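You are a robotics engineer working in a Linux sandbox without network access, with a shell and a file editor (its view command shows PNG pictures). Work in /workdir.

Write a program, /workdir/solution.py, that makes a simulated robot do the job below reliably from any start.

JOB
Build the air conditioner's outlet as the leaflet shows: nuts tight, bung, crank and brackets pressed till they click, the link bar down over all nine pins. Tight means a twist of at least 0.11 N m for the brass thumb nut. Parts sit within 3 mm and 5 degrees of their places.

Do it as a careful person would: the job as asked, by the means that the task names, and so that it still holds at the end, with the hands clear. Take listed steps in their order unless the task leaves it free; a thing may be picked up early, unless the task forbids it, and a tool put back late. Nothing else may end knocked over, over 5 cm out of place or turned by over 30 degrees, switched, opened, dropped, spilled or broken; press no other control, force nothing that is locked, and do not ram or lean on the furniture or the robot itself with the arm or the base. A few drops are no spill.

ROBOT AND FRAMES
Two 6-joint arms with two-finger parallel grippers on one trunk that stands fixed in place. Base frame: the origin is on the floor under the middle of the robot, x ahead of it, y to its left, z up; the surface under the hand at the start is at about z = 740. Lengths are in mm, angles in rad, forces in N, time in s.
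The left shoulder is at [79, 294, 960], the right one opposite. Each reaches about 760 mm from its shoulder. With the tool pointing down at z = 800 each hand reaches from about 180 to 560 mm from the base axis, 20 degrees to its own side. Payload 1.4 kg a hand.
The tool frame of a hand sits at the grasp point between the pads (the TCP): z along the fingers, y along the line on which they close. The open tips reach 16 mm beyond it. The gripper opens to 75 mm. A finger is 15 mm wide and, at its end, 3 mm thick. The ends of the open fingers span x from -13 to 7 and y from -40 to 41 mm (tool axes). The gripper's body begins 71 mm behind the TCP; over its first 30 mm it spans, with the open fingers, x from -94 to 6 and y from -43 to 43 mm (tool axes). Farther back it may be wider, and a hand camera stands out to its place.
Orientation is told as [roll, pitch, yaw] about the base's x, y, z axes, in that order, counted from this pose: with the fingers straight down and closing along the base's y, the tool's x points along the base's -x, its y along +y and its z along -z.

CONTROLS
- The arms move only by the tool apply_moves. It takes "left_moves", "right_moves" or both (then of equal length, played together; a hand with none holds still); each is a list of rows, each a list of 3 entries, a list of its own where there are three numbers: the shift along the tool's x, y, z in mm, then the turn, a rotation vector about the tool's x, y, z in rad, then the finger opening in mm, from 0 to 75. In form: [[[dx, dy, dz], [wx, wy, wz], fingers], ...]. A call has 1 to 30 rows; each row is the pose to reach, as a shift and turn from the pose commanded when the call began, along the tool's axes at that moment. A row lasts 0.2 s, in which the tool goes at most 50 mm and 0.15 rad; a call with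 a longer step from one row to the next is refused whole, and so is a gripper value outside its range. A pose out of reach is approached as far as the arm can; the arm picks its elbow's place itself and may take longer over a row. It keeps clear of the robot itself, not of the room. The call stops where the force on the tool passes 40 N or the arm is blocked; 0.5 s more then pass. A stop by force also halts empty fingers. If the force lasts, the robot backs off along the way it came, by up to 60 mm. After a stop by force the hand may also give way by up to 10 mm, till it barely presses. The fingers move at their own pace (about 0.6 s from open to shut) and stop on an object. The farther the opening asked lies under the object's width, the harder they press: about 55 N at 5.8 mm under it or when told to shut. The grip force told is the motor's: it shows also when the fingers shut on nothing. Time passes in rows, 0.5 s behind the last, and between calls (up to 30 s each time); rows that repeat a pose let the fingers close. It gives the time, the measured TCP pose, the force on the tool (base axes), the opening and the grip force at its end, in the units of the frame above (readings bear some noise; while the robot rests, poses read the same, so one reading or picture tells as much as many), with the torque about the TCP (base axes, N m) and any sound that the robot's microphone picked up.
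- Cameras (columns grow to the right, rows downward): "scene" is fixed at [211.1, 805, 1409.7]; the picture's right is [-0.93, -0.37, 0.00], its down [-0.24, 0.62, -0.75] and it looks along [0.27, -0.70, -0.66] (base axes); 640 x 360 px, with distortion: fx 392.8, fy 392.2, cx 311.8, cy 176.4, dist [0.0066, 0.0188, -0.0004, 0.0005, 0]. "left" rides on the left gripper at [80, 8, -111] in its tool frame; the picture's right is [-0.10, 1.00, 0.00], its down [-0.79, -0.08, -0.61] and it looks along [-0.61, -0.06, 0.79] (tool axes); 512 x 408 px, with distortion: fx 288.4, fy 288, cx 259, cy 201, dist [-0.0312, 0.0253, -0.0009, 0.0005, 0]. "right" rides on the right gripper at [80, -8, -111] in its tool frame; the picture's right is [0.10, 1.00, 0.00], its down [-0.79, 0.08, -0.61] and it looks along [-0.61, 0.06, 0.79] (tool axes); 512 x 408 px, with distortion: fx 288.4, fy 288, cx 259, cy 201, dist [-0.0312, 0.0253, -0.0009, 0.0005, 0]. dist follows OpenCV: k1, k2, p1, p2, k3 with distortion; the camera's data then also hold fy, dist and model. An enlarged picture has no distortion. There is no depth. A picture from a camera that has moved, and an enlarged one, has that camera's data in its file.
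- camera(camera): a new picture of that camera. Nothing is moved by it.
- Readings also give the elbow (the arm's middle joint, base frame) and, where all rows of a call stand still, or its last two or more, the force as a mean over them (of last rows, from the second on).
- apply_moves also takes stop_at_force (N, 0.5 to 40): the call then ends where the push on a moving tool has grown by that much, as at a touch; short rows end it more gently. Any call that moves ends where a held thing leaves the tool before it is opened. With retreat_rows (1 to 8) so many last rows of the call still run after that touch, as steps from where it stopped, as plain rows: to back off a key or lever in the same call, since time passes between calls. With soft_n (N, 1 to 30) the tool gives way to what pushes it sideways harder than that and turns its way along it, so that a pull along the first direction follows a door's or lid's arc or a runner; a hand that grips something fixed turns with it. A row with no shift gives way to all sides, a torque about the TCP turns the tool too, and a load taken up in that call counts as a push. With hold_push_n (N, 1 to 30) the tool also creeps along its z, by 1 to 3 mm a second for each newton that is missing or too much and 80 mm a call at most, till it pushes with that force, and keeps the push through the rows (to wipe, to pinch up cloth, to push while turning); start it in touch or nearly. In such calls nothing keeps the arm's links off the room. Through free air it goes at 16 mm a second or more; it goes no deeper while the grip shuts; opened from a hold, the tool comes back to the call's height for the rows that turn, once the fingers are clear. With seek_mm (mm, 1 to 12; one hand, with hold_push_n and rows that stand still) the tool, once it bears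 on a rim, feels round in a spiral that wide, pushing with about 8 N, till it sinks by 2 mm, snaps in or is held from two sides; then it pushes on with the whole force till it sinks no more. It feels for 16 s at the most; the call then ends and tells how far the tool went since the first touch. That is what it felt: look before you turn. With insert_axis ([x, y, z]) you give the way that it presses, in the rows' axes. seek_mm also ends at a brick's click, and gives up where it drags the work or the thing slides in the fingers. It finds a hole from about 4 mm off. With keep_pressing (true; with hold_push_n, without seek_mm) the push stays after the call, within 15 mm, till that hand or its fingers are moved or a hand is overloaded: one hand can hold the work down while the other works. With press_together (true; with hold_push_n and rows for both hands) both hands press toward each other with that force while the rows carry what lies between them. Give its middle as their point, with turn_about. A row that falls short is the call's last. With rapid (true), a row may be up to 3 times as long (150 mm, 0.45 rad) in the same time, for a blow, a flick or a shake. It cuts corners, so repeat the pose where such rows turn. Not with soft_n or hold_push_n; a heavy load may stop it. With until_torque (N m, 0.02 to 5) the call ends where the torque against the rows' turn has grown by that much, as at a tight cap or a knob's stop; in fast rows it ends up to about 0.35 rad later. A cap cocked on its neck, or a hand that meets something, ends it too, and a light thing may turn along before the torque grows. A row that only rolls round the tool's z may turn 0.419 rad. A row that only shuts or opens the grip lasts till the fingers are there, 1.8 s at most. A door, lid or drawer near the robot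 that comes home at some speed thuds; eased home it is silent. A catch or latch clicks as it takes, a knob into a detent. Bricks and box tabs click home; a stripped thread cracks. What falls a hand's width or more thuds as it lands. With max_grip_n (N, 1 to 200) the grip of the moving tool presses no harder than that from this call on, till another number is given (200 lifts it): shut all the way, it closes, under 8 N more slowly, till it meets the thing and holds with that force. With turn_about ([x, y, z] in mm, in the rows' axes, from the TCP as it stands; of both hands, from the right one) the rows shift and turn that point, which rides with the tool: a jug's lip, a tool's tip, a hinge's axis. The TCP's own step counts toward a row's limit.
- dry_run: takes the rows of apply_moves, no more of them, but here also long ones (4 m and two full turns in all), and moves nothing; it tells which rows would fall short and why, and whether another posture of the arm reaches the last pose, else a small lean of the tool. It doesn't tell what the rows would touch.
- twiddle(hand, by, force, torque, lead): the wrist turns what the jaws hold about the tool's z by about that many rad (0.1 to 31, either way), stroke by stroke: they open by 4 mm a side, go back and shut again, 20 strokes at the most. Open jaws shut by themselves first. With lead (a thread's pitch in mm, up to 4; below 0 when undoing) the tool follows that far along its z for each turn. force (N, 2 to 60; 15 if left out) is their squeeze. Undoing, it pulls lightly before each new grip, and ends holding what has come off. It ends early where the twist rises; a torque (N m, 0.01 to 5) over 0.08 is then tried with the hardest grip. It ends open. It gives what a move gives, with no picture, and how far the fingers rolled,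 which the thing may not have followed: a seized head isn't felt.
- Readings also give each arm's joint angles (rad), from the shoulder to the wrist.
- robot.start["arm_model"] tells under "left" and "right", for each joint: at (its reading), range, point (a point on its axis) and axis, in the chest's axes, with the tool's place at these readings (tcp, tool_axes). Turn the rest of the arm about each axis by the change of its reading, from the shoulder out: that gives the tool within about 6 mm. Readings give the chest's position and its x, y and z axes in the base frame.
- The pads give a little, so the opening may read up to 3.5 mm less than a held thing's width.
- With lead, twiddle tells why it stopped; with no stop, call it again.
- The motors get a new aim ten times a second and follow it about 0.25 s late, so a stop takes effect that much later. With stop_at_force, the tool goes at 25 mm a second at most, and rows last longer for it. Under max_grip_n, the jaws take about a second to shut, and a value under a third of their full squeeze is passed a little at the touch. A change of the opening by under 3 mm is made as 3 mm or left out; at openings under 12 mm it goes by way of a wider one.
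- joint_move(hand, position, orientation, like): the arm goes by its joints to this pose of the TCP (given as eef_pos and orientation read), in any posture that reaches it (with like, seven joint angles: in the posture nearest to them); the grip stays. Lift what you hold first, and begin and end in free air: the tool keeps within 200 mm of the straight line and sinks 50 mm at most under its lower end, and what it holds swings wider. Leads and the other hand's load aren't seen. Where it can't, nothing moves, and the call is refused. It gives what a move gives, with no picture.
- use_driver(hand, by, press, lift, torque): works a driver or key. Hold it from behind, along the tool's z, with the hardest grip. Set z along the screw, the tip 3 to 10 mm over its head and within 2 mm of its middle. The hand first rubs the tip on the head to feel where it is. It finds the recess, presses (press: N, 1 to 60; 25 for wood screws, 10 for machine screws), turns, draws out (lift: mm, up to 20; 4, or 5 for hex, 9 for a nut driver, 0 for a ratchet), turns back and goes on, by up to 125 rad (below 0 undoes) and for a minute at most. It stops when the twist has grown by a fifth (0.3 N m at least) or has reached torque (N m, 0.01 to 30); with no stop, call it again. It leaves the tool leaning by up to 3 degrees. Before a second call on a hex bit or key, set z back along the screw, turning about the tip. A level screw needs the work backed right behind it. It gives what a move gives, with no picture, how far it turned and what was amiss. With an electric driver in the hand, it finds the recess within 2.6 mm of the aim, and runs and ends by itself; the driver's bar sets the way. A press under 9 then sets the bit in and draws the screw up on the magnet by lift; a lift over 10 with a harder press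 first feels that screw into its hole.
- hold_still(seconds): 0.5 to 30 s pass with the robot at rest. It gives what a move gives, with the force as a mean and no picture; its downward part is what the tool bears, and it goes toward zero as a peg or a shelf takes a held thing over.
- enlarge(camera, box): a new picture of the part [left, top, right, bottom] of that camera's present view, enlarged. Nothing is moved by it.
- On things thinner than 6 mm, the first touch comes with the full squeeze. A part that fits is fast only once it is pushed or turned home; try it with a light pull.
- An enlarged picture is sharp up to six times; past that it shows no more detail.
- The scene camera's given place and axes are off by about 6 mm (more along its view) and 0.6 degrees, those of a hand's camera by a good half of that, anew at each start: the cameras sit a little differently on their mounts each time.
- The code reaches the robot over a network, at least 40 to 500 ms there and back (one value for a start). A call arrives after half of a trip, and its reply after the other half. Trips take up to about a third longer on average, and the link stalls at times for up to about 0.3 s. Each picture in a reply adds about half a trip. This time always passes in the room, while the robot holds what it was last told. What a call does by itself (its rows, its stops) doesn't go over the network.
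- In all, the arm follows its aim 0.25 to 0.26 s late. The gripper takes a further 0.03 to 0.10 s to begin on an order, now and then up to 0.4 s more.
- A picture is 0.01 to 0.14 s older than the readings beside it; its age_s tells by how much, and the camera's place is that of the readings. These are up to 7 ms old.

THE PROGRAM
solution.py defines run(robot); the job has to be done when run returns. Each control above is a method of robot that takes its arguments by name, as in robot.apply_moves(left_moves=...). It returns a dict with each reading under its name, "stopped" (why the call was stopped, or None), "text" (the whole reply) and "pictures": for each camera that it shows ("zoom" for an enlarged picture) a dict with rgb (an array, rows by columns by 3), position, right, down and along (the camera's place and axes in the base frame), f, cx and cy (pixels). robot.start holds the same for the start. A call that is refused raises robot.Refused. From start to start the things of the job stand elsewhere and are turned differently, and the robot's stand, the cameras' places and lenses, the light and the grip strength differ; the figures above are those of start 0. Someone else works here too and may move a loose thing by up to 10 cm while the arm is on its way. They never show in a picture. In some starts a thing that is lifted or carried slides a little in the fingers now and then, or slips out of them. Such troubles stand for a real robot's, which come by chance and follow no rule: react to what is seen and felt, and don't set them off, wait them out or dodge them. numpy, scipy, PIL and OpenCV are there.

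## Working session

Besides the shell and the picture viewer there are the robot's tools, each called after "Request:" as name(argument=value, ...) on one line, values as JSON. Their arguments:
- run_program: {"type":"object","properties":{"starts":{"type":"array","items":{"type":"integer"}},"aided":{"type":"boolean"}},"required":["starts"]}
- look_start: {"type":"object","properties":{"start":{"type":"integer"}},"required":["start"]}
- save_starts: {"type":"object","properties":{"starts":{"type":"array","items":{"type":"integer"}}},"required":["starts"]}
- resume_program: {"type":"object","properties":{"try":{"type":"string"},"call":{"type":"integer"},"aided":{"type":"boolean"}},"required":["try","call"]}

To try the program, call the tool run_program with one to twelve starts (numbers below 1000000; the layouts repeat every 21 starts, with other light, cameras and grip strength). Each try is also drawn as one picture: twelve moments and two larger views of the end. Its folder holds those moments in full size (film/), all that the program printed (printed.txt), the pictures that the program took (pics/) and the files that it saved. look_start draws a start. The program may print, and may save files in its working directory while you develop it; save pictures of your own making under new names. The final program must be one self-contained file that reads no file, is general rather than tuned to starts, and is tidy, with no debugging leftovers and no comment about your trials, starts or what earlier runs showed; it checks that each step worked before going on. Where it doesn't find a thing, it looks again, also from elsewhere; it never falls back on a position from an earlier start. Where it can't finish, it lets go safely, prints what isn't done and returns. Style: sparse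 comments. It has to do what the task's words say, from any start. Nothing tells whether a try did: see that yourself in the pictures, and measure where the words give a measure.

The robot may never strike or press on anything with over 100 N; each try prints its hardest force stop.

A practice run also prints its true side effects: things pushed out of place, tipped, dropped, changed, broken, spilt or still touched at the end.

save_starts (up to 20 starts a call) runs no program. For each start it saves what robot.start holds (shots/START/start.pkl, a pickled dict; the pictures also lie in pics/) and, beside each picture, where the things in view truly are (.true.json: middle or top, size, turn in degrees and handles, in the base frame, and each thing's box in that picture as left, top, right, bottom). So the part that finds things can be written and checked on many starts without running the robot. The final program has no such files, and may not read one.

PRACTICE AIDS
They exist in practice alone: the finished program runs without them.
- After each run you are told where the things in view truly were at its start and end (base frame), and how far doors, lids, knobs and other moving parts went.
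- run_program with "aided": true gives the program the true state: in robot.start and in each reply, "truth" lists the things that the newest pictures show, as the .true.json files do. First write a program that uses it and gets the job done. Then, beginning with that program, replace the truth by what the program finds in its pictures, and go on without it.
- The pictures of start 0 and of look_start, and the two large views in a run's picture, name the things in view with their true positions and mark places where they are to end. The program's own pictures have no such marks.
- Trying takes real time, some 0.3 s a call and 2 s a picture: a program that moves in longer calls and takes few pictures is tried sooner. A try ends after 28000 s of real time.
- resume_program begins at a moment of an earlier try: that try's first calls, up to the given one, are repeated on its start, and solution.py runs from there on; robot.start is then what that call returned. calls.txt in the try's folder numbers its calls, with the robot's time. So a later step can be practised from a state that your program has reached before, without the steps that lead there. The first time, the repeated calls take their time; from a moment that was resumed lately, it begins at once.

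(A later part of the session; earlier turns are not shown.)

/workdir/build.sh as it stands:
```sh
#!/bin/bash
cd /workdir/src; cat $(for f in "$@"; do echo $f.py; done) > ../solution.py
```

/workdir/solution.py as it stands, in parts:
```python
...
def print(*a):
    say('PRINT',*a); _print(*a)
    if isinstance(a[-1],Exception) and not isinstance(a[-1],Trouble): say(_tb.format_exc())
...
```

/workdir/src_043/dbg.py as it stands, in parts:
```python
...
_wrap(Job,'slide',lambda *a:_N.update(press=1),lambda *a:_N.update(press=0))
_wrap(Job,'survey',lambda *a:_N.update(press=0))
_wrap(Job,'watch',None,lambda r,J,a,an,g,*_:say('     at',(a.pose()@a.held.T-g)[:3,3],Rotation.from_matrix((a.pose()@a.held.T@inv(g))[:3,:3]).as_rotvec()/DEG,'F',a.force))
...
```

```bash
cd /workdir; sed -i "s/_wrap(Job,'survey',lambda \*a:/_wrap(Job,'survey',lambda *a,**k:/" src/dbg.py; cat src/see.py; head -40 src/kin.py
```

```text
# ---------------------------------------------------------------- pictures and edge models

class View:
    """An undistorted picture; T is where its camera is thought to be."""

    def __init__(self, picture, T):
        img = np.ascontiguousarray(picture['rgb'])
        self.f = vec(picture['f'], picture.get('fy', picture['f']))
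        self.c = vec(picture['cx'], picture['cy']) - 0.5
        if picture.get('dist') is not None:
            K = np.array([[self.f[0], 0, self.c[0]], [0, self.f[1], self.c[1]], [0, 0, 1]])
            mx, my = cv2.initUndistortRectifyMap(K, np.array(picture['dist'], float), None, K,
                                                 img.shape[1::-1], cv2.CV_32FC1)
            img = cv2.remap(img, mx, my, cv2.INTER_CUBIC, borderMode=cv2.BORDER_REPLICATE)
        self.img = cv2.GaussianBlur(img.astype(np.float32), (0, 0), 0.8)
        self.h, self.w = img.shape[:2]
        self.T = T
        self.blocked = np.zeros((self.h, self.w), bool)
        self.colours = self.load = self._grain = None

    def grain(self):
        """The edges' directions as doubled angles, nearly regardless of their contrast."""
        if self._grain is None:
            gx, gy = (cv2.Sobel(self.img, cv2.CV_32F, *d, scale=1 / 8) for d in ((1, 0), (0, 1)))
            xx, yy, xy = (gx * gx).mean(2), (gy * gy).mean(2), (gx * gy).mean(2)
            self._grain = np.dstack([xx - yy, 2 * xy]) / (xx + yy + 9)[..., None]
        return self._grain * ~self.blocked[..., None]

    def window(self, middle, half, size):
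        """The geometry of a square cut from the picture and scaled to size, and its pixels here."""
        cut, scale = copy.copy(self), size / (2 * half)
        cut.f, cut.c, cut.w, cut.h = self.f * scale, (self.c - middle + half) * scale, size, size
        return cut, np.stack(np.meshgrid(*[np.arange(size)] * 2), -1) / scale + middle - half

    def pixels(self, local):
        return local[..., :2] / np.maximum(local[..., 2:], 1.0) * self.f + self.c

    def project(self, pts):
        return self.pixels(apply(inv(self.T), pts))

    def on_plane(self, uv, z):
        d = (np.asarray(uv, float) - self.c) / self.f
        d = np.concatenate([d, np.ones(d.shape[:-1] + (1,))], -1) @ self.T[:3, :3].T
        return self.T[:3, 3] + d * ((z - self.T[2, 3]) / np.minimum(d[..., 2:], -0.02))

    def free(self, uv, margin=2):
        ok = ((uv > margin) & (uv < vec(self.w, self.h) - 1 - margin)).all(-1)
        i = np.where(ok[..., None], uv + 0.5, 0).astype(int)
        return ok & ~self.blocked[i[..., 1], i[..., 0]]


def sample(img, uv):
    uv = uv.astype(np.float32)
    return cv2.remap(img, uv[..., 0], uv[..., 1], cv2.INTER_LINEAR, borderMode=cv2.BORDER_REPLICATE)


def circle(r, n=24, at=(0, 0)):
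    a = np.arange(n) * 2 * math.pi / n
    return np.stack([np.cos(a), np.sin(a)], 1) * r + at


def oblong(x0, x1, y0, y1, r=0.0):
    if r == 0:
        return np.array([[x1, y1], [x0, y1], [x0, y0], [x1, y0]], float)
    mids = [(x1 - r, y1 - r), (x0 + r, y1 - r), (x0 + r, y0 + r), (x1 - r, y0 + r)]
    a = np.arange(5) * math.pi / 8
    return np.concatenate([np.stack([np.cos(a + k * math.pi / 2), np.sin(a + k * math.pi / 2)], 1) * r + m
                           for k, m in enumerate(mids)])


def level(outline, z):
    return np.column_stack([outline, np.full(len(outline), float(z))])


def slab(outline, z0, z1):
    return [level(outline, z0), level(outline, z1)]


def block(x0, x1, y0, y1, z0, z1, r=0.0):
    return slab(oblong(x0, x1, y0, y1, r), z0, z1)


def turned(profile, at=(0, 0), n=24):
    return [level(circle(r, n, at), z) for r, z in profile]


def rod(r, z0, z1, at=(0, 0)):
    return turned([(r, z0), (r, z1)], at)


def moved(T, rings):
    return [apply(T, r) for r in rings]


class Shape:
    """Convex solids, each a stack of rings, and the rims of holes in them; a well is a hole one can see into."""

    def __init__(self, solids, holes=(), step=2.0, well=None):
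        self.solids, self.well = solids, well
        self.hulls = []
        edges = []
        for rings in solids:
            rings = np.array(rings)
            nxt = np.roll(rings, -1, 1)
            side = np.cross(nxt[1:] - rings[:-1], rings[1:] - nxt[:-1])
            side /= np.linalg.norm(side, axis=2, keepdims=True) + 1e-12
            top = unit(np.cross(rings[-1], nxt[-1]).sum(0))
            foot = -unit(np.cross(rings[0], nxt[0]).sum(0))
            n = rings.shape[1]
            faces = np.concatenate([np.tile(foot, (1, n, 1)), side, np.tile(top, (1, n, 1))])
            normals = np.vstack([side.reshape(-1, 3), top, foot])
            self.hulls.append((normals, (rings.reshape(-1, 3) @ normals.T).max(0)))
            for a, b, n1, n2 in ((rings, nxt, faces[:-1], faces[1:]),
                                 (rings[:-1], rings[1:], side, np.roll(side, 1, 1))):
                e = np.concatenate([a, b, n1, n2], 2).reshape(-1, 12)
                edges.append(np.column_stack([e, np.zeros(len(e))]))
        for rim in holes:
            nxt = np.roll(rim, -1, 0)
            n = np.tile(unit(np.cross(rim, nxt).sum(0)), (len(rim), 1))
            edges.append(np.column_stack([rim, nxt, n, n, np.ones(len(rim))]))
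        E = np.vstack(edges)
        length = np.linalg.norm(E[:, 3:6] - E[:, :3], axis=1)
        count = np.where(length > 0.15, np.ceil(length / step), 0).astype(int)
        k = np.repeat(np.arange(len(E)), count)
        at = (np.arange(len(k)) - np.repeat(np.cumsum(count) - count, count) + 0.5) / count[k]
        self.tangent = (E[k, 3:6] - E[k, :3]) / length[k, None]
        self.points = E[k, :3] + at[:, None] * (E[k, 3:6] - E[k, :3])
        self.length = length[k] / count[k]
        self.n1, self.n2, self.rim = E[k, 6:9], E[k, 9:12], E[k, 12] > 0
        self.crease = (self.n1 * self.n2).sum(1) < 0.85
        self.corners = np.vstack([np.vstack(r) for r in solids])
        flush = np.zeros(len(k), bool)
        for a, b in ((self.n1, self.n2), (self.n2, self.n1)):
            beyond = self.points + 0.3 * (b - a * (a * b).sum(1, keepdims=True))
            flush |= self.crease & self.holds(beyond - 0.07 * a) & ~self.holds(beyond + 0.07 * a)
        self.keep(~flush)

    def holds(self, pts):
        return np.any([(pts @ normals.T < offsets).all(1) for normals, offsets in self.hulls], 0)

    def keep(self, which):
        for name in ('tangent', 'points', 'length', 'n1', 'n2', 'rim', 'crease'):
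            setattr(self, name, getattr(self, name)[which])

    def hides(self, pts, eye, skin=0.12):
        hidden = np.zeros(len(pts), bool)
        for normals, offsets in self.hulls:
            a = pts @ normals.T - offsets + skin
            b = eye @ normals.T - offsets + skin
            t = a / np.where(np.abs(a - b) < 1e-9, 1e-9, a - b)
            enter = np.where(a > 0, np.where(b > 0, 2, t), 0).max(1)
            leave = np.where((b > 0) & (a <= 0), t, 1).min(1)
            hidden |= enter < leave
        if self.well is not None:
            middle = self.well.mean(0)
            through = pts + (eye - pts) * ((middle[2] - pts[:, 2:]) / (eye[2] - pts[:, 2:]))
            hidden &= np.linalg.norm(through - middle, axis=1) > np.linalg.norm(self.well[0] - middle) - 1
        return hidden

    def seen(self, eye, outline=False):
        """The edge points that show from eye."""
        ray = eye - self.points
        f1, f2 = (self.n1 * ray).sum(1) > 0, (self.n2 * ray).sum(1) > 0
        k = np.flatnonzero((f1 != f2) | (f1 & (self.rim | (self.crease & (not outline)))))
        out = (self.n1[k] + self.n2[k]) * 0.15
        return k[~self.hides(self.points[k] + out, eye)], f1 != f2


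def disc(r):
    return cv2.getStructuringElement(cv2.MORPH_ELLIPSE, (2 * int(r) + 1,) * 2)


def peaks(worth, apart, least):
    """The cells at which worth is highest all around, the highest first."""
    cells = np.argwhere((worth == cv2.dilate(worth, disc(apart))) & (worth >= least))
    return sorted(map(tuple, cells), key=lambda cell: -worth[cell])


def silhouette(solids, view, T, grow=0, floor=-1e9):
    m = np.zeros((view.h, view.w), np.uint8)
    C = inv(view.T)
    for rings in solids:
        local = apply(C, np.maximum(apply(T, np.vstack(rings)), (-1e9, -1e9, floor)))
        if local[:, 2].min() > 10:
            uv = np.clip(view.pixels(local), -8000, 8000)
            cv2.fillConvexPoly(m, cv2.convexHull(np.round(uv * 16).astype(np.int32)), 1, shift=4)
    return (cv2.dilate(m, disc(grow)) if grow else m) > 0


def edge_points(shape, view, T, outline=False, screens=()):
    """Visible edge points with their pixels and outward normals in the picture."""
    C = inv(view.T) @ T
    eye = inv(C)[:3, 3]
    k, contour = shape.seen(eye, outline)
    P = apply(C, shape.points[k])
    uv = view.pixels(P)
    keep = view.free(uv) & (P[:, 2] > 30)
    for other, To in screens:
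        if keep.any():
            keep[keep] = ~other.hides(apply(inv(To) @ T, shape.points[k[keep]]),
                                      apply(inv(To), view.T[:3, 3]), -0.6)
    k, P, uv = k[keep], P[keep], uv[keep]
    t = view.pixels(P + 0.1 * shape.tangent[k] @ C[:3, :3].T) - uv
    size = np.linalg.norm(t, axis=1) + 1e-9
    n = np.stack([t[:, 1], -t[:, 0]], 1) / size[:, None]
    out = np.where(shape.rim[k, None], np.cross(shape.tangent[k], shape.n1[k]), shape.n1[k] + shape.n2[k])
    n *= np.where(((view.pixels(P + 0.1 * out @ C[:3, :3].T) - uv) * n).sum(1) < 0, -1, 1)[:, None]
    return k, uv, n, size * 10 * shape.length[k], contour[k]


def edge_search(img, uv, n, reach, sign):
    """Offset along n to the likeliest edge, and its strength; sign > 0 asks for darker inside."""
    s = np.arange(-math.ceil(reach) - 2, math.ceil(reach) + 3.0)
    t = np.stack([-n[:, 1], n[:, 0]], 1)
    line = uv[:, None] + s[None, :, None] * n[:, None]
    prof = sum(sample(img, line + d * t[:, None]) for d in (-1.2, 0, 1.2)).reshape(len(uv), len(s), -1) / 3
    g = (prof[:, 2:] - prof[:, :-2]) / 2
    mag = np.sqrt((g * g).mean(2))
    mag = np.where(g.sum(2) * sign[:, None] < 0, 0, mag)
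    mid = mag[:, 1:-1]
    peak = (mid >= mag[:, :-2]) & (mid > mag[:, 2:])
    worth = peak * mid / (mid + 6.0) * np.exp(-0.5 * (s[2:-2] / (0.7 * reach)) ** 2)
    j = worth.argmax(1)
    i = np.arange(len(uv))
    a, b, c = mag[i, j], mag[i, j + 1], mag[i, j + 2]
    return s[j + 2] + np.clip(0.5 * (a - c) / np.minimum(a - 2 * b + c, -1e-6), -0.5, 0.5), b * (worth[i, j] > 0)


def outline_search(away, body, uv, n):
    """The same for a patch's outline; away tells how far each pixel lies outside it, body is the shape's own."""
    here, *around = sample(away, uv + vec([0, 0], [2, 0], [0, 2], [-2, 0], [0, -2])[:, None])
    slope = np.subtract(around[:2], around[2:]).T
    outer = (sample(body.astype(np.uint8), (uv + 2.5 * n)[None])[0] == 0) & np.isfinite(here + slope.sum(1))
    way = np.where((outer & (here > 1))[:, None], slope, n)
    return way / (np.linalg.norm(way, axis=1, keepdims=True) + 1e-6), np.where(outer, -here, 0), 10.0 * outer


class Fit:
    """A pose with its covariance (in the pivot's axes) and the share of edges that agree."""

    def __init__(self, T, cov, score, amount):
        self.T, self.cov, self.score, self.amount = T, cov, score, amount


def fit(shape, views, T0, sigma, pivot=None, reaches=(12, 8, 5, 3, 2), outline=False, dark=0,
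        screens=(), start=None, away=None, floor=-1e9):
    """Refines T0 on the pictures' edges or a patch's outline; sigma is how far it may be off, in the pivot's axes."""
    P = np.eye(4) if pivot is None else pivot
    sigma = np.asarray(sigma, float)
    prior = np.diag(1 / (sigma * vec(1, 1, 1, DEG, DEG, DEG)) ** 2) if sigma.ndim == 1 else np.linalg.inv(sigma)
    T, H, score, amount = (T0 if start is None else start), prior, 0.0, 0.0
    pts = apply(inv(P), shape.points)
    for reach in reaches:
        found = []
        for view in views:
            k, uv, n, length, contour = edge_points(shape, view, T, outline, screens)
            if len(k):
                if away is None:
                    d, g = edge_search(view.img, uv, n, reach,
                                       np.where(shape.rim[k], 1 if dark <= 0 else -1, dark * contour))
                else:
                    n, d, g = outline_search(away, silhouette(shape.solids, view, T), uv, n)
                    g *= apply(T, shape.points[k])[:, 2] > floor
                found.append((view, k, uv + d[:, None] * n, n, np.minimum(length / 6, 1), g, contour | shape.rim[k]))
        if not found:
            return Fit(T, np.linalg.inv(prior), 0.0, 0.0)
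        for spread in (0.6 * reach, 0.4 * reach, 0.25 * reach):
            H, b = prior.copy(), -prior @ log(inv(T0 @ P) @ T @ P)
            agree = amount = 0.0
            for view, k, target, n, share, g, sure in found:
                C = inv(view.T) @ T @ P
                X = apply(C, pts[k])
                r = ((target - view.pixels(X)) * n).sum(1)
                a = n * view.f / X[:, 2:]
                a = np.column_stack([a, -(a * X[:, :2]).sum(1) / X[:, 2]]) @ C[:3, :3]
                J = np.column_stack([a, np.cross(pts[k], a)])
                w = share * g * g / (g * g + 9) / (1 + (r / spread) ** 2) ** 2 / max(spread, 0.7) ** 2
                H += J.T @ (J * w[:, None])
                b += J.T @ (w * r)
                agree += (share * sure * (np.abs(r) < 1.5) * (g > 1.5)).sum()
                amount += (share * sure).sum()
            T = T @ P @ exp(np.linalg.solve(H, b)) @ inv(P)
            score = agree / max(amount, 1e-6)
    return Fit(T, np.linalg.inv(H), score, amount)


def doubled(n):
    return np.column_stack([n[:, 0] ** 2 - n[:, 1] ** 2, 2 * n[:, 0] * n[:, 1]])


def slides(view, uv, n, weight, spread, blur):
    """The shifts in the picture at which these edges find most of their like."""
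    far = int(min(3.5 * math.sqrt(np.linalg.eigvalsh(spread)[1]), 200))
    grain = np.pad(cv2.GaussianBlur(view.grain(), (0, 0), blur), ((far, far), (far, far), (0, 0)))
    corner = np.round(uv).astype(int)
    lo = corner.min(0)
    stencil = np.zeros(tuple(np.ptp(corner, axis=0)[::-1] + 1) + (2,), np.float32)
    np.add.at(stencil, tuple((corner - lo).T[::-1]), doubled(n) * (weight / weight.sum())[:, None])
    window = grain[lo[1]:lo[1] + len(stencil) + 2 * far, lo[0]:lo[0] + stencil.shape[1] + 2 * far]
    worth = cv2.matchTemplate(np.ascontiguousarray(window, np.float32), stencil, cv2.TM_CCORR)
    d = np.stack(np.meshgrid(*[np.arange(-far, far + 1.0)] * 2), -1)
    worth *= np.exp(-np.einsum('abi,ij,abj->ab', d, np.linalg.inv(spread), d) / 40).astype(np.float32)
    return [d[p] for p in peaks(worth, 4, 0.6 * worth.max())[:4]]


def locate(shape, view, T, cov, pivot, tint=None, tries=4, **how):
    """Like fit, but searches as far as cov allows; tint marks the pixels of the shape's colour."""
    def edges(T):
        return edge_points(shape, view, T, how.get('outline', False), how.get('screens', ()))

    def worth(found):
        share = 1.0
        if tint is not None:
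            _, uv, n, length, contour = edges(found.T)
            if contour.any():
                inner = (uv - 2.5 * n)[None, contour]
                share = 0.5 + 0.5 * np.average(sample(tint.astype(np.float32), inner)[0],
                                               weights=length[contour] + 1e-6)
        return found.score * found.amount ** 0.3 * share

    best, most = Fit(T, cov, 0.0, 0.0), 0.0
    draws = np.random.default_rng(0).standard_normal((tries, 6)) @ np.linalg.cholesky(cov).T
    for draw in [np.zeros(6)] + [s * d for d in draws for s in (1, -1)]:
        guess = T @ pivot @ exp(draw) @ inv(pivot)
        k, uv, n, length, contour = edges(guess)
        if len(k) < 8:
            break
        C = inv(view.T) @ guess @ pivot
        pts = apply(inv(pivot), shape.points[k])
        A = np.stack([(view.pixels(apply(C @ exp(d), pts)) - uv) / d.sum() for d in np.diag(0.01 * MM_DEG)], 2)
        mean = A.mean(0)
        spread = mean @ cov @ mean.T + np.eye(2)
        rest = math.sqrt(np.einsum('pik,kl,pil->p', A - mean, cov, A - mean).mean())
        reach = min(max(2.0 * rest + 2.5, 4.0), 22.0)
        reaches = [reach] + [r for r in (15, 10, 7, 4.5) if r < 0.8 * reach] + [3, 2]
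        shifts = []
        if spread.trace() > 4:
            shifts = slides(view, uv, n, length * np.where(contour | shape.rim[k], 1, 0.4), spread,
                            min(1 + 0.6 * rest, 6))
        for d in shifts + [np.zeros(2)] * all(np.hypot(*d) > 3 for d in shifts):
            start = guess @ pivot @ exp(cov @ mean.T @ np.linalg.solve(spread, d)) @ inv(pivot)
            found = fit(shape, [view], T, cov, pivot, reaches, start=start, **how)
            found.worth = worth(found)
            if found.worth > most:
                best, most = found, found.worth
        if best.score > 0.88 or rest < 3:
            break
    return best
import collections
import contextlib
import copy
import functools
import itertools
import math
import numpy as np
import cv2
from scipy.spatial.transform import Rotation

DEG = math.pi / 180
TABLE = 740.0
MM_DEG = np.array([1, 1, 1, DEG, DEG, DEG])
UP = np.array([0.0, 0.0, 1.0])
SIDE = {'left': 1.0, 'right': -1.0}


# ---------------------------------------------------------------- poses

def vec(*a):
    return np.array(a, float)


def unit(v):
    return v / max(np.linalg.norm(v), 1e-12)


def wrap(a, period=2 * math.pi):
    return (a + period / 2) % period - period / 2


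def pose(p=(0, 0, 0), R=None):
    T = np.eye(4)
    T[:3, 3] = p
    if R is not None:
        T[:3, :3] = R
    return T


def shift(x=0.0, y=0.0, z=0.0):
```

```bash
cd /workdir; ./build.sh kin see parts belief arm scene plan job; grep -n "#" solution.py | grep -v -- "-----" | cut -c1-170; grep -n -E "print\(|open\(|truth|pickle|import " solution.py
```

```text
112:# Stretched farther than this, the arm's friction reads as a large force.
698:# Places in a board at which parts rest at another height: x, y, radius and that height.
714:# The leaflet's steps: the part, its places on the base, and how far it goes in from the first touch.
1136:    # Mat and wood keep their tint in the shade.
1143:    # Brass that mirrors wood is as red as wood in the shade.
1229:                # A vane that mirrors the light is as grey as a pale thing in the shade.
1267:            # The farther a small part is to have moved in the fingers, the more of its edges must speak for that.
1421:                    # A part's patch may hang together with the line of some edge.
1772:# Where a part can be held: the point between the pads, about how wide it is there,
1773:# the headings of the closing line in the given axes, and a cost.
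1800:# How far over its seat a part may be when the fingers open.
1977:            # A long way leads over anything that may stand there unseen.
2173:            # A round part that is let go a little aslant rights itself.
2318:# Where a hole is sought, along and across the camera's line of sight, which the pictures tell least about.
2320:# Sideways shift and rise, counted from the rim, of a part that feels for its hole.
2323:# A nut is drawn up to this twist, under this push, in turns of so many degrees, once it is this near its seat.
2361:        # Once it is down between the brackets' prongs, it can be off only lengthwise.
2691:            # The bung only enters its hole under a push, so it must be seen to stand right over it.
2907:                # A stroke that dragged the base is steered the other way next time; one that swung it met a snug nut.
1:import collections
2:import contextlib
3:import copy
4:import functools
5:import itertools
6:import math
7:import numpy as np
8:import cv2
9:from scipy.spatial.transform import Rotation
2817:                print('again:', trouble)
2999:                print('again:', trouble)
3021:                print('again:', trouble)
3058:                    print('again:', trouble)
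3089:            print('stopped:', trouble)
3092:                print('not done:', task.kind.name)
3096:            print('the hands may not be clear:', trouble)
```

```bash
cd /workdir; python - <<'P'
p='src/kin.py'; s=open(p).read()
if not s.startswith('"""'):
    s='"""Builds the air conditioner\'s outlet in the leaflet\'s order, steered by the hand cameras."""\n'+s
    open(p,'w').write(s)
P
./build.sh kin see parts belief arm scene plan job; python -c "
import solution; print(solution.run)"; awk 'length>120' solution.py | wc -l; rm -rf src_044; cp -r src src_044; cp solution.py final_044.py; md5sum solution.py
```

```text
<function run at 0x7fcc31945260>
0
9dd8d14ee7440cdaa0215a2899e7d4ab  solution.py
```

Request:
run_program(starts=[151,152,153,154,155,156,157,158,159,160,161,162])

```text
start 151: the program ran to its end; ended at 2378 s after 1144 calls; force stops 0; side effects: none; picture: runs/044_start151/film.png
truly, at the start (base frame, mm): air outlet base middle [547.0, -62.0, 759.0], turned 91.0 degrees; vane middle [338.0, 255.0, 778.0], turned -86.0 degrees; vane middle [341.0, 211.0, 778.0], turned -86.0 degrees; vane middle [379.0, 394.0, 774.0], turned -29.0 degrees; vane middle [267.0, 228.0, 774.0], turned -162.0 degrees; vane middle [462.0, 343.0, 774.0], turned 102.0 degrees; vane middle [272.0, 44.0, 774.0], turned 157.0 degrees; vane middle [679.0, -64.0, 774.0], turned 1.0 degrees; vane middle [727.0, 212.0, 774.0], turned -137.0 degrees; swing motor middle [650.0, -356.0, 755.0], turned -175.0 degrees; link bar middle [343.0, -79.0, 763.0], turned -85.0 degrees; louvre middle [416.0, -73.0, 763.0], turned -85.0 degrees; drain bung middle [271.0, -333.0, 749.0], turned 113.0 degrees; brass thumb nut middle [352.0, -464.0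, 747.0], turned 1.0 degrees; brass thumb nut middle [361.0, -316.0, 762.0], turned 147.0 degrees; louvre bracket middle [492.0, -350.0, 762.0], turned -7.0 degrees
truly, at the end (base frame, mm): air outlet base middle [508.0, -66.0, 759.0], turned 90.0 degrees; vane middle [497.0, -11.0, 778.0], turned 90.0 degrees; vane middle [495.0, -252.0, 778.0], turned 90.0 degrees; vane middle [496.0, -52.0, 778.0], turned 90.0 degrees; vane middle [497.0, 28.0, 778.0], turned 90.0 degrees; vane middle [495.0, -171.0, 778.0], turned 89.0 degrees; vane middle [496.0, -131.0, 778.0], turned 90.0 degrees; vane middle [496.0, -91.0, 778.0], turned 90.0 degrees; swing motor middle [496.0, 92.0, 759.0], turned 89.0 degrees; link bar middle [477.0, -80.0, 805.0], turned 90.0 degrees; louvre middle [547.0, -67.0, 771.0], turned 90.0 degrees; drain bung middle [466.0, -86.0, 754.0], turned 82.0 degrees; brass thumb nut middle [496.0, 118.0, 770.0], turned 71.0 degrees; brass thumb nut middle [496.0, 66.0, 770.0], turned 126.0 degrees; louvre bracket middle [545.0, -262.0, 762.0], turned 90.0 degrees; louvre bracket middle [548.0, 128.0, 762.0], turned 90.0 degrees

start 152: the program ran to its end; ended at 2016 s after 1133 calls; force stops 0; side effects: none; picture: runs/044_start152/film.png
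truly, at the start (base frame, mm): air outlet base middle [500.0, 59.0, 759.0], turned -96.0 degrees; vane middle [309.0, 457.0, 774.0], turned -47.0 degrees; vane middle [201.0, 201.0, 774.0], turned 0.0 degrees; vane middle [250.0, 260.0, 774.0], turned -79.0 degrees; vane middle [586.0, 436.0, 774.0], turned -81.0 degrees; vane middle [222.0, 460.0, 774.0], turned -19.0 degrees; vane middle [441.0, 463.0, 774.0], turned 143.0 degrees; vane middle [517.0, 362.0, 778.0], turned -90.0 degrees; vane middle [517.0, 318.0, 778.0], turned -90.0 degrees; swing motor middle [296.0, -328.0, 755.0], turned 31.0 degrees; link bar middle [252.0, 29.0, 763.0], turned -88.0 degrees; louvre middle [325.0, 32.0, 763.0], turned -88.0 degrees; drain bung middle [205.0, -94.0, 749.0], turned 86.0 degrees; brass thumb nut middle [588.0, -261.0, 747.0], turned -126.0 degrees; brass thumb nut middle [434.0, -314.0, 747.0], turned 134.0 degrees; louvre bracket middle [379.0, -170.0, 746.0], turned 110.0 degrees
truly, at the end (base frame, mm): air outlet base middle [500.0, 60.0, 759.0], turned -97.0 degrees; vane middle [534.0, 242.0, 778.0], turned -97.0 degrees; vane middle [514.0, 83.0, 778.0], turned -99.0 degrees; vane middle [500.0, -36.0, 778.0], turned -98.0 degrees; vane middle [529.0, 203.0, 778.0], turned -98.0 degrees; vane middle [509.0, 44.0, 778.0], turned -97.0 degrees; vane middle [505.0, 4.0, 778.0], turned -97.0 degrees; vane middle [524.0, 163.0, 778.0], turned -98.0 degrees; vane middle [519.0, 123.0, 778.0], turned -98.0 degrees; link bar middle [532.0, 69.0, 805.0], turned -97.0 degrees; louvre middle [461.0, 62.0, 771.0], turned -97.0 degrees; drain bung middle [544.0, 75.0, 754.0], turned 170.0 degrees; brass thumb nut middle [497.0, -73.0, 770.0], turned -122.0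 degrees; brass thumb nut middle [490.0, -124.0, 770.0], turned 140.0 degrees; louvre bracket middle [484.0, 258.0, 762.0], turned 83.0 degrees; crank middle [501.0, -100.0, 788.0], turned -97.0 degrees
again: the crank is not where it seemed to be

start 153: the program ran to its end; ended at 2169 s after 1126 calls; force stops 0; side effects: none; picture: runs/044_start153/film.png
truly, at the start (base frame, mm): air outlet base middle [503.0, -26.0, 759.0], turned -90.0 degrees; vane middle [260.0, 269.0, 774.0], turned 151.0 degrees; vane middle [313.0, 402.0, 774.0], turned 60.0 degrees; vane middle [432.0, 423.0, 774.0], turned -72.0 degrees; vane middle [518.0, 440.0, 774.0], turned 50.0 degrees; vane middle [497.0, 379.0, 774.0], turned 102.0 degrees; vane middle [611.0, 167.0, 774.0], turned 26.0 degrees; vane middle [626.0, -41.0, 774.0], turned -29.0 degrees; vane middle [607.0, 433.0, 774.0], turned 110.0 degrees; swing motor middle [627.0, -125.0, 755.0], turned 55.0 degrees; link bar middle [289.0, 17.0, 763.0], turned -89.0 degrees; louvre middle [362.0, 18.0, 763.0], turned -89.0 degrees; drain bung middle [304.0, -211.0, 749.0], turned -128.0 degrees; brass thumb nut middle [391.0, -251.0, 747.0], turned -124.0 degrees; brass thumb nut middle [385.0, -410.0, 747.0], turned 50.0 degrees; louvre bracket middle [642.0, -274.0, 746.0], turned 94.0 degrees
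truly, at the end (base frame, mm): air outlet base middle [502.0, -20.0, 759.0], turned -90.0 degrees; vane middle [514.0, 125.0, 778.0], turned -90.0 degrees; vane middle [514.0, -75.0, 778.0], turned -90.0 degrees; vane middle [514.0, 165.0, 778.0], turned -89.0 degrees; vane middle [513.0, -115.0, 778.0], turned -90.0 degrees; vane middle [514.0, -35.0, 778.0], turned -90.0 degrees; vane middle [514.0, 45.0, 778.0], turned -90.0 degrees; vane middle [514.0, 85.0, 778.0], turned -90.0 degrees; vane middle [514.0, 5.0, 778.0], turned -90.0 degrees; swing motor middle [514.0, -178.0, 759.0], turned -90.0 degrees; link bar middle [532.0, -6.0, 805.0], turned -90.0 degrees; louvre middle [464.0, -19.0, 771.0], turned -90.0 degrees; drain bung middle [544.0, -1.0, 754.0], turned 49.0 degrees; brass thumb nut middle [515.0, -152.0, 770.0], turned 54.0 degrees; brass thumb nut middle [514.0, -204.0, 770.0], turned -48.0 degrees; louvre bracket middle [464.0, 175.0, 762.0], turned 89.0 degrees
again: the vane does not get to its place as it is held
again: the vane does not go in

start 154: the program ran to its end; ended at 2319 s after 1245 calls; force stops 0; side effects: none; picture: runs/044_start154/film.png
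truly, at the start (base frame, mm): air outlet base middle [568.0, -46.0, 759.0], turned -87.0 degrees; vane middle [404.0, 324.0, 774.0], turned 67.0 degrees; vane middle [667.0, 47.0, 774.0], turned -178.0 degrees; vane middle [457.0, 262.0, 778.0], turned -90.0 degrees; vane middle [313.0, -6.0, 774.0], turned 141.0 degrees; vane middle [689.0, 326.0, 774.0], turned -106.0 degrees; vane middle [295.0, 60.0, 774.0], turned 58.0 degrees; vane middle [576.0, 351.0, 774.0], turned 130.0 degrees; vane middle [617.0, 218.0, 778.0], turned -90.0 degrees; swing motor middle [309.0, -191.0, 755.0], turned 97.0 degrees; link bar middle [366.0, -50.0, 763.0], turned -90.0 degrees; louvre middle [439.0, -50.0, 763.0], turned -90.0 degrees; drain bung middle [445.0, -424.0, 749.0], turned 169.0 degrees; brass thumb nut middle [435.0, -279.0, 749.0], turned 178.0 degrees; brass thumb nut middle [685.0, -258.0, 747.0], turned -151.0 degrees; louvre bracket middle [322.0, -360.0, 746.0], turned 53.0 degrees
truly, at the end (base frame, mm): air outlet base middle [534.0, -48.0, 759.0], turned -86.0 degrees; vane middle [546.0, -62.0, 778.0], turned -87.0 degrees; vane middle [540.0, 18.0, 778.0], turned -87.0 degrees; vane middle [537.0, 58.0, 778.0], turned -87.0 degrees; vane middle [534.0, 98.0, 778.0], turned -87.0 degrees; vane middle [549.0, -102.0, 778.0], turned -86.0 degrees; vane middle [552.0, -142.0, 778.0], turned -87.0 degrees; vane middle [543.0, -22.0, 778.0], turned -87.0 degrees; vane middle [532.0, 138.0, 778.0], turned -87.0 degrees; swing motor middle [559.0, -205.0, 759.0], turned -86.0 degrees; link bar middle [563.0, -33.0, 805.0], turned -86.0 degrees; louvre middle [495.0, -52.0, 771.0], turned -86.0 degrees; drain bung middle [574.0, -25.0, 754.0], turned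 98.0 degrees; brass thumb nut middle [560.0, -231.0, 770.0], turned 17.0 degrees; brass thumb nut middle [556.0, -179.0, 770.0], turned -65.0 degrees; louvre bracket middle [481.0, 144.0, 762.0], turned 94.0 degrees
again: the nut is not where it seemed to be
again: the vane does not get to its place as it is held

start 155: the program ran to its end; ended at 2378 s after 1220 calls; force stops 0; side effects: none; picture: runs/044_start155/film.png
truly, at the start (base frame, mm): air outlet base middle [472.0, 30.0, 759.0], turned -88.0 degrees; vane middle [272.0, 462.0, 774.0], turned -134.0 degrees; vane middle [217.0, 97.0, 774.0], turned 12.0 degrees; vane middle [582.0, 216.0, 774.0], turned -162.0 degrees; vane middle [342.0, 466.0, 774.0], turned -168.0 degrees; vane middle [604.0, 457.0, 774.0], turned -149.0 degrees; vane middle [535.0, 457.0, 774.0], turned -161.0 degrees; vane middle [215.0, 218.0, 774.0], turned -11.0 degrees; vane middle [610.0, 360.0, 774.0], turned 152.0 degrees; swing motor middle [234.0, -189.0, 755.0], turned 165.0 degrees; link bar middle [266.0, 50.0, 763.0], turned -90.0 degrees; louvre middle [339.0, 50.0, 763.0], turned -90.0 degrees; drain bung middle [570.0, -57.0, 749.0], turned -141.0 degrees; brass thumb nut middle [587.0, -8.0, 747.0], turned -6.0 degrees; brass thumb nut middle [471.0, -210.0, 762.0], turned -104.0 degrees; louvre bracket middle [240.0, -349.0, 746.0], turned 114.0 degrees
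truly, at the end (base frame, mm): air outlet base middle [471.0, 30.0, 759.0], turned -89.0 degrees; vane middle [478.0, 215.0, 777.0], turned -90.0 degrees; vane middle [484.0, -65.0, 777.0], turned -90.0 degrees; vane middle [480.0, 95.0, 777.0], turned -89.0 degrees; vane middle [479.0, 175.0, 777.0], turned -89.0 degrees; vane middle [483.0, -25.0, 777.0], turned -89.0 degrees; vane middle [480.0, 135.0, 777.0], turned -89.0 degrees; vane middle [482.0, 56.0, 777.0], turned -93.0 degrees; vane middle [482.0, 15.0, 777.0], turned -89.0 degrees; link bar middle [501.0, 43.0, 805.0], turned -89.0 degrees; louvre middle [432.0, 29.0, 771.0], turned -89.0 degrees; drain bung middle [513.0, 51.0, 754.0], turned 145.0 degrees; louvre bracket middle [427.0, 224.0, 762.0], turned 91.0 degrees; fuse block middle [296.0, 592.0, 745.0], turned -90.0 degrees; temperature rocker middle [353.0, -656.0, 752.0], turned -90.0 degrees; back shell middle [429.0, -562.0, 748.0], turned -93.0 degrees
again: the nut is not where it seemed to be
again: the vane is not where it seemed to be
again: the vane is not where it seemed to be

start 156: the program ran to its end; ended at 2232 s after 1160 calls; force stops 0; side effects: none; picture: runs/044_start156/film.png
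truly, at the start (base frame, mm): air outlet base middle [509.0, 117.0, 759.0], turned -90.0 degrees; vane middle [510.0, 530.0, 774.0], turned -155.0 degrees; vane middle [435.0, 524.0, 774.0], turned -8.0 degrees; vane middle [355.0, 547.0, 774.0], turned 132.0 degrees; vane middle [694.0, 414.0, 774.0], turned -8.0 degrees; vane middle [488.0, 416.0, 778.0], turned -91.0 degrees; vane middle [588.0, 510.0, 774.0], turned -103.0 degrees; vane middle [568.0, 414.0, 778.0], turned -91.0 degrees; vane middle [567.0, 370.0, 778.0], turned -91.0 degrees; swing motor middle [674.0, -161.0, 755.0], turned -125.0 degrees; link bar middle [287.0, 71.0, 763.0], turned -92.0 degrees; louvre middle [360.0, 69.0, 763.0], turned -92.0 degrees; drain bung middle [251.0, -218.0, 749.0], turned 37.0 degrees; brass thumb nut middle [620.0, -40.0, 747.0], turned 145.0 degrees; brass thumb nut middle [532.0, -310.0, 747.0], turned 175.0 degrees; louvre bracket middle [475.0, -123.0, 746.0], turned 177.0 degrees
truly, at the end (base frame, mm): air outlet base middle [508.0, 118.0, 759.0], turned -90.0 degrees; vane middle [519.0, 23.0, 778.0], turned -91.0 degrees; vane middle [521.0, 303.0, 778.0], turned -91.0 degrees; vane middle [519.0, 63.0, 778.0], turned -91.0 degrees; vane middle [520.0, 143.0, 778.0], turned -90.0 degrees; vane middle [520.0, 223.0, 778.0], turned -91.0 degrees; vane middle [519.0, 103.0, 778.0], turned -90.0 degrees; vane middle [521.0, 264.0, 778.0], turned -91.0 degrees; vane middle [520.0, 183.0, 778.0], turned -91.0 degrees; swing motor middle [521.0, -40.0, 759.0], turned -91.0 degrees; link bar middle [539.0, 131.0, 805.0], turned -90.0 degrees; louvre middle [469.0, 118.0, 771.0], turned 89.0 degrees; drain bung middle [551.0, 138.0, 754.0], turned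 95.0 degrees; brass thumb nut middle [520.0, -14.0, 770.0], turned 63.0 degrees; louvre bracket middle [471.0, 314.0, 762.0], turned -90.0 degrees; louvre bracket middle [468.0, -76.0, 762.0], turned 89.0 degrees

start 157: the program ran to its end; ended at 2600 s after 1166 calls; force stops 0; side effects: none; picture: runs/044_start157/film.png
truly, at the start (base frame, mm): air outlet base middle [469.0, -39.0, 759.0], turned -90.0 degrees; vane middle [394.0, 402.0, 774.0], turned 81.0 degrees; vane middle [263.0, 365.0, 774.0], turned 18.0 degrees; vane middle [220.0, 133.0, 774.0], turned -170.0 degrees; vane middle [357.0, 218.0, 778.0], turned -90.0 degrees; vane middle [335.0, 366.0, 774.0], turned -173.0 degrees; vane middle [396.0, 331.0, 774.0], turned -151.0 degrees; vane middle [581.0, 225.0, 774.0], turned 9.0 degrees; vane middle [642.0, 359.0, 774.0], turned -86.0 degrees; swing motor middle [421.0, -342.0, 759.0], turned -85.0 degrees; link bar middle [271.0, -48.0, 763.0], turned -88.0 degrees; louvre middle [344.0, -45.0, 763.0], turned -88.0 degrees; drain bung middle [322.0, -438.0, 749.0], turned -94.0 degrees; brass thumb nut middle [368.0, -368.0, 762.0], turned 89.0 degrees; louvre bracket middle [611.0, -365.0, 746.0], turned -177.0 degrees; louvre bracket middle [645.0, -276.0, 746.0], turned -98.0 degrees
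truly, at the end (base frame, mm): air outlet base middle [471.0, -37.0, 759.0], turned -90.0 degrees; vane middle [483.0, -12.0, 778.0], turned -91.0 degrees; vane middle [483.0, 148.0, 778.0], turned -90.0 degrees; vane middle [482.0, -132.0, 778.0], turned -90.0 degrees; vane middle [482.0, 28.0, 778.0], turned -90.0 degrees; vane middle [483.0, 108.0, 778.0], turned -90.0 degrees; vane middle [482.0, 68.0, 778.0], turned -90.0 degrees; vane middle [483.0, -52.0, 778.0], turned -90.0 degrees; vane middle [482.0, -92.0, 778.0], turned -90.0 degrees; swing motor middle [483.0, -195.0, 759.0], turned -91.0 degrees; link bar middle [501.0, -23.0, 805.0], turned -90.0 degrees; louvre middle [432.0, -37.0, 771.0], turned -90.0 degrees; drain bung middle [513.0, -17.0, 754.0], turned 175.0 degrees; brass thumb nut middle [483.0, -169.0, 770.0], turned -13.0 degrees; louvre bracket middle [431.0, -232.0, 762.0], turned 90.0 degrees; louvre bracket middle [433.0, 158.0, 762.0], turned -90.0 degrees

start 158: the program ran to its end; ended at 2241 s after 1179 calls; force stops 0; side effects: none; picture: runs/044_start158/film.png
truly, at the start (base frame, mm): air outlet base middle [470.0, 51.0, 759.0], turned -92.0 degrees; vane middle [249.0, 351.0, 778.0], turned -89.0 degrees; vane middle [372.0, 468.0, 774.0], turned -176.0 degrees; vane middle [568.0, 466.0, 774.0], turned -78.0 degrees; vane middle [268.0, 465.0, 774.0], turned 40.0 degrees; vane middle [409.0, 354.0, 778.0], turned -89.0 degrees; vane middle [582.0, 362.0, 774.0], turned -126.0 degrees; vane middle [575.0, 161.0, 774.0], turned -5.0 degrees; vane middle [320.0, 449.0, 774.0], turned -167.0 degrees; swing motor middle [219.0, -309.0, 755.0], turned -162.0 degrees; link bar middle [265.0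, 35.0, 763.0], turned -89.0 degrees; louvre middle [338.0, 36.0, 763.0], turned -89.0 degrees; drain bung middle [213.0, -231.0, 749.0], turned 1.0 degrees; brass thumb nut middle [394.0, -350.0, 747.0], turned -176.0 degrees; brass thumb nut middle [208.0, -100.0, 747.0], turned -100.0 degrees; louvre bracket middle [608.0, -306.0, 746.0], turned 99.0 degrees
truly, at the end (base frame, mm): air outlet base middle [473.0, 52.0, 759.0], turned -91.0 degrees; vane middle [484.0, 77.0, 777.0], turned -92.0 degrees; vane middle [484.0, 37.0, 777.0], turned -91.0 degrees; vane middle [482.0, -43.0, 777.0], turned -92.0 degrees; vane middle [483.0, -3.0, 777.0], turned -92.0 degrees; vane middle [486.0, 157.0, 777.0], turned -91.0 degrees; vane middle [487.0, 197.0, 777.0], turned -92.0 degrees; vane middle [485.0, 117.0, 777.0], turned -91.0 degrees; vane middle [488.0, 237.0, 777.0], turned -92.0 degrees; swing motor middle [482.0, -106.0, 759.0], turned -91.0 degrees; link bar middle [503.0, 64.0, 805.0], turned -91.0 degrees; louvre middle [433.0, 50.0, 771.0], turned -91.0 degrees; drain bung middle [515.0, 71.0, 755.0], turned 149.0 degrees; brass thumb nut middle [483.0, -80.0, 770.0], turned 96.0 degrees; louvre bracket middle [430.0, -142.0, 762.0], turned -91.0 degrees; louvre bracket middle [438.0, 248.0, 762.0], turned 88.0 degrees
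again: the bung has slipped out of the fingers
again: the bung does not sit in its place

start 159: the program ran to its end; ended at 2901 s after 1346 calls; force stops 0; side effects: none; picture: runs/044_start159/film.png
truly, at the start (base frame, mm): air outlet base middle [539.0, 119.0, 759.0], turned -89.0 degrees; vane middle [241.0, 278.0, 774.0], turned -27.0 degrees; vane middle [231.0, 141.0, 774.0], turned -157.0 degrees; vane middle [357.0, 412.0, 778.0], turned -90.0 degrees; vane middle [600.0, 372.0, 774.0], turned 168.0 degrees; vane middle [454.0, 471.0, 774.0], turned 49.0 degrees; vane middle [283.0, 514.0, 774.0], turned -111.0 degrees; vane middle [640.0, 441.0, 774.0], turned -17.0 degrees; vane middle [694.0, 421.0, 774.0], turned 156.0 degrees; swing motor middle [686.0, -253.0, 755.0], turned -77.0 degrees; link bar middle [324.0, 102.0, 763.0], turned -94.0 degrees; louvre middle [397.0, 97.0, 763.0], turned -94.0 degrees; drain bung middle [592.0, -278.0, 749.0], turned 50.0 degrees; brass thumb nut middle [542.0, -150.0, 762.0], turned 3.0 degrees; brass thumb nut middle [350.0, -304.0, 747.0], turned -1.0 degrees; louvre bracket middle [248.0, -280.0, 746.0], turned -1.0 degrees
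truly, at the end (base frame, mm): air outlet base middle [513.0, 111.0, 759.0], turned -90.0 degrees; vane middle [525.0, 216.0, 778.0], turned -90.0 degrees; vane middle [525.0, 296.0, 778.0], turned -91.0 degrees; vane middle [524.0, 176.0, 778.0], turned -90.0 degrees; vane middle [524.0, 96.0, 778.0], turned -90.0 degrees; vane middle [524.0, 56.0, 778.0], turned -90.0 degrees; vane middle [525.0, 256.0, 778.0], turned -90.0 degrees; vane middle [524.0, 16.0, 778.0], turned -90.0 degrees; vane middle [524.0, 136.0, 778.0], turned -90.0 degrees; swing motor middle [526.0, -46.0, 759.0], turned -90.0 degrees; link bar middle [544.0, 125.0, 805.0], turned -90.0 degrees; louvre middle [474.0, 110.0, 771.0], turned -90.0 degrees; drain bung middle [555.0, 131.0, 754.0], turned -162.0 degrees; brass thumb nut middle [526.0, -73.0, 770.0], turned 13.0 degrees; brass thumb nut middle [526.0, -21.0, 770.0], turned 16.0 degrees; louvre bracket middle [474.0, -84.0, 762.0], turned -90.0 degrees
again: the vane does not get to its place as it is held
again: the vane does not lie as it did

start 160: the program ran to its end; ended at 2779 s after 1412 calls; force stops 0; side effects: none; picture: runs/044_start160/film.png
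truly, at the start (base frame, mm): air outlet base middle [504.0, -15.0, 759.0], turned -90.0 degrees; vane middle [316.0, 434.0, 774.0], turned -170.0 degrees; vane middle [261.0, 322.0, 774.0], turned -18.0 degrees; vane middle [407.0, 312.0, 778.0], turned -90.0 degrees; vane middle [261.0, 211.0, 774.0], turned 102.0 degrees; vane middle [697.0, 333.0, 774.0], turned -127.0 degrees; vane middle [506.0, 399.0, 774.0], turned 108.0 degrees; vane middle [361.0, 405.0, 774.0], turned 159.0 degrees; vane middle [631.0, 76.0, 774.0], turned -6.0 degrees; swing motor middle [716.0, -298.0, 755.0], turned 60.0 degrees; link bar middle [313.0, 20.0, 763.0], turned -90.0 degrees; louvre middle [386.0, 20.0, 763.0], turned -90.0 degrees; drain bung middle [636.0, -237.0, 749.0], turned -63.0 degrees; brass thumb nut middle [541.0, -386.0, 747.0], turned 122.0 degrees; brass thumb nut middle [273.0, -307.0, 747.0], turned -42.0 degrees; louvre bracket middle [257.0, -165.0, 746.0], turned 132.0 degrees
truly, at the end (base frame, mm): air outlet base middle [506.0, -12.0, 759.0], turned -90.0 degrees; vane middle [517.0, 173.0, 777.0], turned -91.0 degrees; vane middle [517.0, 133.0, 778.0], turned -91.0 degrees; vane middle [517.0, 93.0, 777.0], turned -91.0 degrees; vane middle [517.0, -27.0, 778.0], turned -91.0 degrees; vane middle [517.0, -107.0, 778.0], turned -90.0 degrees; vane middle [517.0, -67.0, 778.0], turned -91.0 degrees; vane middle [517.0, 13.0, 777.0], turned -89.0 degrees; vane middle [517.0, 53.0, 777.0], turned -91.0 degrees; swing motor middle [519.0, -169.0, 759.0], turned -90.0 degrees; link bar middle [536.0, 2.0, 805.0], turned -90.0 degrees; louvre middle [467.0, -12.0, 771.0], turned -90.0 degrees; drain bung middle [548.0, 8.0, 754.0], turned -92.0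 degrees; brass thumb nut middle [519.0, -144.0, 770.0], turned -54.0 degrees; brass thumb nut middle [519.0, -196.0, 770.0], turned -126.0 degrees; louvre bracket middle [466.0, 183.0, 762.0], turned 90.0 degrees
again: the crank does not lie as it did
again: the crank is not where it seemed to be
again: the link bar does not go in
again: the vane does not sit in its place
again: the vane does not sit in its place
again: the vane does not sit in its place
again: the vane does not sit in its place
again: the vane does not sit in its place

start 161: the program ran to its end; ended at 2233 s after 1289 calls; force stops 0; side effects: none; picture: runs/044_start161/film.png
truly, at the start (base frame, mm): air outlet base middle [526.0, 100.0, 759.0], turned -90.0 degrees; vane middle [262.0, 274.0, 774.0], turned 24.0 degrees; vane middle [258.0, 179.0, 774.0], turned 37.0 degrees; vane middle [300.0, 399.0, 774.0], turned 178.0 degrees; vane middle [379.0, 468.0, 774.0], turned 72.0 degrees; vane middle [532.0, 545.0, 774.0], turned 22.0 degrees; vane middle [522.0, 358.0, 778.0], turned -88.0 degrees; vane middle [619.0, 522.0, 774.0], turned -59.0 degrees; vane middle [602.0, 361.0, 778.0], turned -88.0 degrees; swing motor middle [554.0, -187.0, 759.0], turned -91.0 degrees; link bar middle [316.0, 100.0, 763.0], turned -90.0 degrees; louvre middle [389.0, 100.0, 763.0], turned -90.0 degrees; drain bung middle [389.0, -280.0, 749.0], turned 122.0 degrees; brass thumb nut middle [584.0, -279.0, 747.0], turned 158.0 degrees; brass thumb nut middle [472.0, -283.0, 747.0], turned 138.0 degrees; louvre bracket middle [626.0, 71.0, 746.0], turned 40.0 degrees
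truly, at the end (base frame, mm): air outlet base middle [522.0, 94.0, 759.0], turned -92.0 degrees; vane middle [531.0, 39.0, 777.0], turned -93.0 degrees; vane middle [530.0, -1.0, 778.0], turned -92.0 degrees; vane middle [537.0, 239.0, 777.0], turned -92.0 degrees; vane middle [534.0, 119.0, 777.0], turned -92.0 degrees; vane middle [533.0, 78.0, 777.0], turned -91.0 degrees; vane middle [535.0, 159.0, 777.0], turned -92.0 degrees; vane middle [539.0, 279.0, 777.0], turned -93.0 degrees; vane middle [536.0, 199.0, 777.0], turned -92.0 degrees; swing motor middle [530.0, -64.0, 759.0], turned -92.0 degrees; link bar middle [553.0, 106.0, 805.0], turned -92.0 degrees; louvre middle [483.0, 95.0, 771.0], turned -92.0 degrees; drain bung middle [564.0, 113.0, 754.0], turned -75.0 degrees; brass thumb nut middle [531.0, -38.0, 770.0], turned 153.0 degrees; louvre bracket middle [489.0, 290.0, 762.0], turned 88.0 degrees; temperature rocker middle [403.0, -606.0, 752.0], turned -90.0 degrees
again: the nut has slipped out of the fingers

start 162: the program ran to its end; ended at 2487 s after 1296 calls; force stops 0; side effects: none; picture: runs/044_start162/film.png
truly, at the start (base frame, mm): air outlet base middle [576.0, 100.0, 759.0], turned -90.0 degrees; vane middle [458.0, 514.0, 774.0], turned 17.0 degrees; vane middle [345.0, 365.0, 778.0], turned -93.0 degrees; vane middle [672.0, 251.0, 774.0], turned 15.0 degrees; vane middle [425.0, 362.0, 778.0], turned -93.0 degrees; vane middle [676.0, 411.0, 774.0], turned 2.0 degrees; vane middle [375.0, 565.0, 774.0], turned -132.0 degrees; vane middle [614.0, 520.0, 774.0], turned 118.0 degrees; vane middle [381.0, 496.0, 774.0], turned -44.0 degrees; swing motor middle [341.0, -299.0, 755.0], turned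 81.0 degrees; link bar middle [382.0, 103.0, 763.0], turned -93.0 degrees; louvre middle [455.0, 99.0, 763.0], turned -93.0 degrees; brass thumb nut middle [418.0, -296.0, 747.0], turned -29.0 degrees; louvre bracket middle [349.0, -118.0, 746.0], turned 36.0 degrees; louvre bracket middle [711.0, -156.0, 746.0], turned -70.0 degrees; crank middle [304.0, 32.0, 746.0], turned -100.0 degrees
truly, at the end (base frame, mm): air outlet base middle [536.0, 104.0, 759.0], turned -90.0 degrees; vane middle [548.0, 289.0, 778.0], turned -90.0 degrees; vane middle [547.0, 249.0, 778.0], turned -91.0 degrees; vane middle [548.0, 169.0, 778.0], turned -90.0 degrees; vane middle [547.0, 209.0, 778.0], turned -90.0 degrees; vane middle [547.0, 89.0, 778.0], turned -90.0 degrees; vane middle [547.0, 49.0, 778.0], turned -90.0 degrees; vane middle [547.0, 129.0, 778.0], turned -91.0 degrees; vane middle [547.0, 9.0, 778.0], turned -90.0 degrees; swing motor middle [548.0, -54.0, 759.0], turned -90.0 degrees; link bar middle [566.0, 117.0, 805.0], turned -90.0 degrees; louvre middle [497.0, 103.0, 771.0], turned -90.0 degrees; drain bung middle [578.0, 124.0, 754.0], turned -74.0 degrees; brass thumb nut middle [548.0, -28.0, 770.0], turned -72.0 degrees; louvre bracket middle [497.0, 299.0, 762.0], turned 90.0 degrees; crank middle [556.0, -54.0, 788.0], turned -90.0 degrees
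again: the vane does not get to its place as it is held
```

```bash
cd /workdir; ls runs/044_start155 runs/044_start155/film | head -40; head -5 runs/044_start155/calls.txt | cut -c1-300; grep -c . runs/044_start155/calls.txt; grep -n -i -E "snap|click|torque" runs/044_start155/calls.txt | cut -c1-260 | head -20; sed -n 714,730p solution.py
```

```text
runs/044_start155:
calls.txt
film
film.png
pics
printed.txt
solution.py

runs/044_start155/film:
00_0s.png
01_54s.png
02_138s.png
03_222s.png
04_347s.png
05_541s.png
06_837s.png
07_1036s.png
08_1284s.png
09_1582s.png
10_1946s.png
11_2378s.png
1 4.3 s apply_moves
2 7.7 s apply_moves
3 12.3 s apply_moves
4 12.5 s camera
5 12.7 s enlarge
1220

# The leaflet's steps: the part, its places on the base, and how far it goes in from the first touch.
STEPS = ((BUNG, [shift(*DRAIN, 5.6)], 7.5),
         (MOTOR, [shift(MOTOR_X, RAIL_Y, 3.9)], 15.8),
         (NUT, [shift(x, RAIL_Y, 23.3) for x in STUD_X], 14.6),
         (CRANK, [shift(MOTOR_X, RAIL_Y, 25.6)], 9.3),
         (VANE, [shift(x, RAIL_Y, 5) for x in VANE_X[3::-1]], 10.0),
         (VANE, [shift(x, RAIL_Y, 5) for x in VANE_X[:3:-1]], 10.0),
         (BAR, [shift(-13.5, RAIL_Y + 17, 60.8)], 11.2),
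         (BRACKET, [shift(x, y, 4.7) for x, y in SOCKETS], 10.3),
         (LOUVRE, [shift(0, SOCKETS[0][1], 26.9)], 12.8))
Task = collections.namedtuple('Task', 'kind seat entry')
TASKS = [Task(kind, seat, entry) for kind, seats, entry in STEPS for seat in seats]


# ---------------------------------------------------------------- where the hands and things truly are
```

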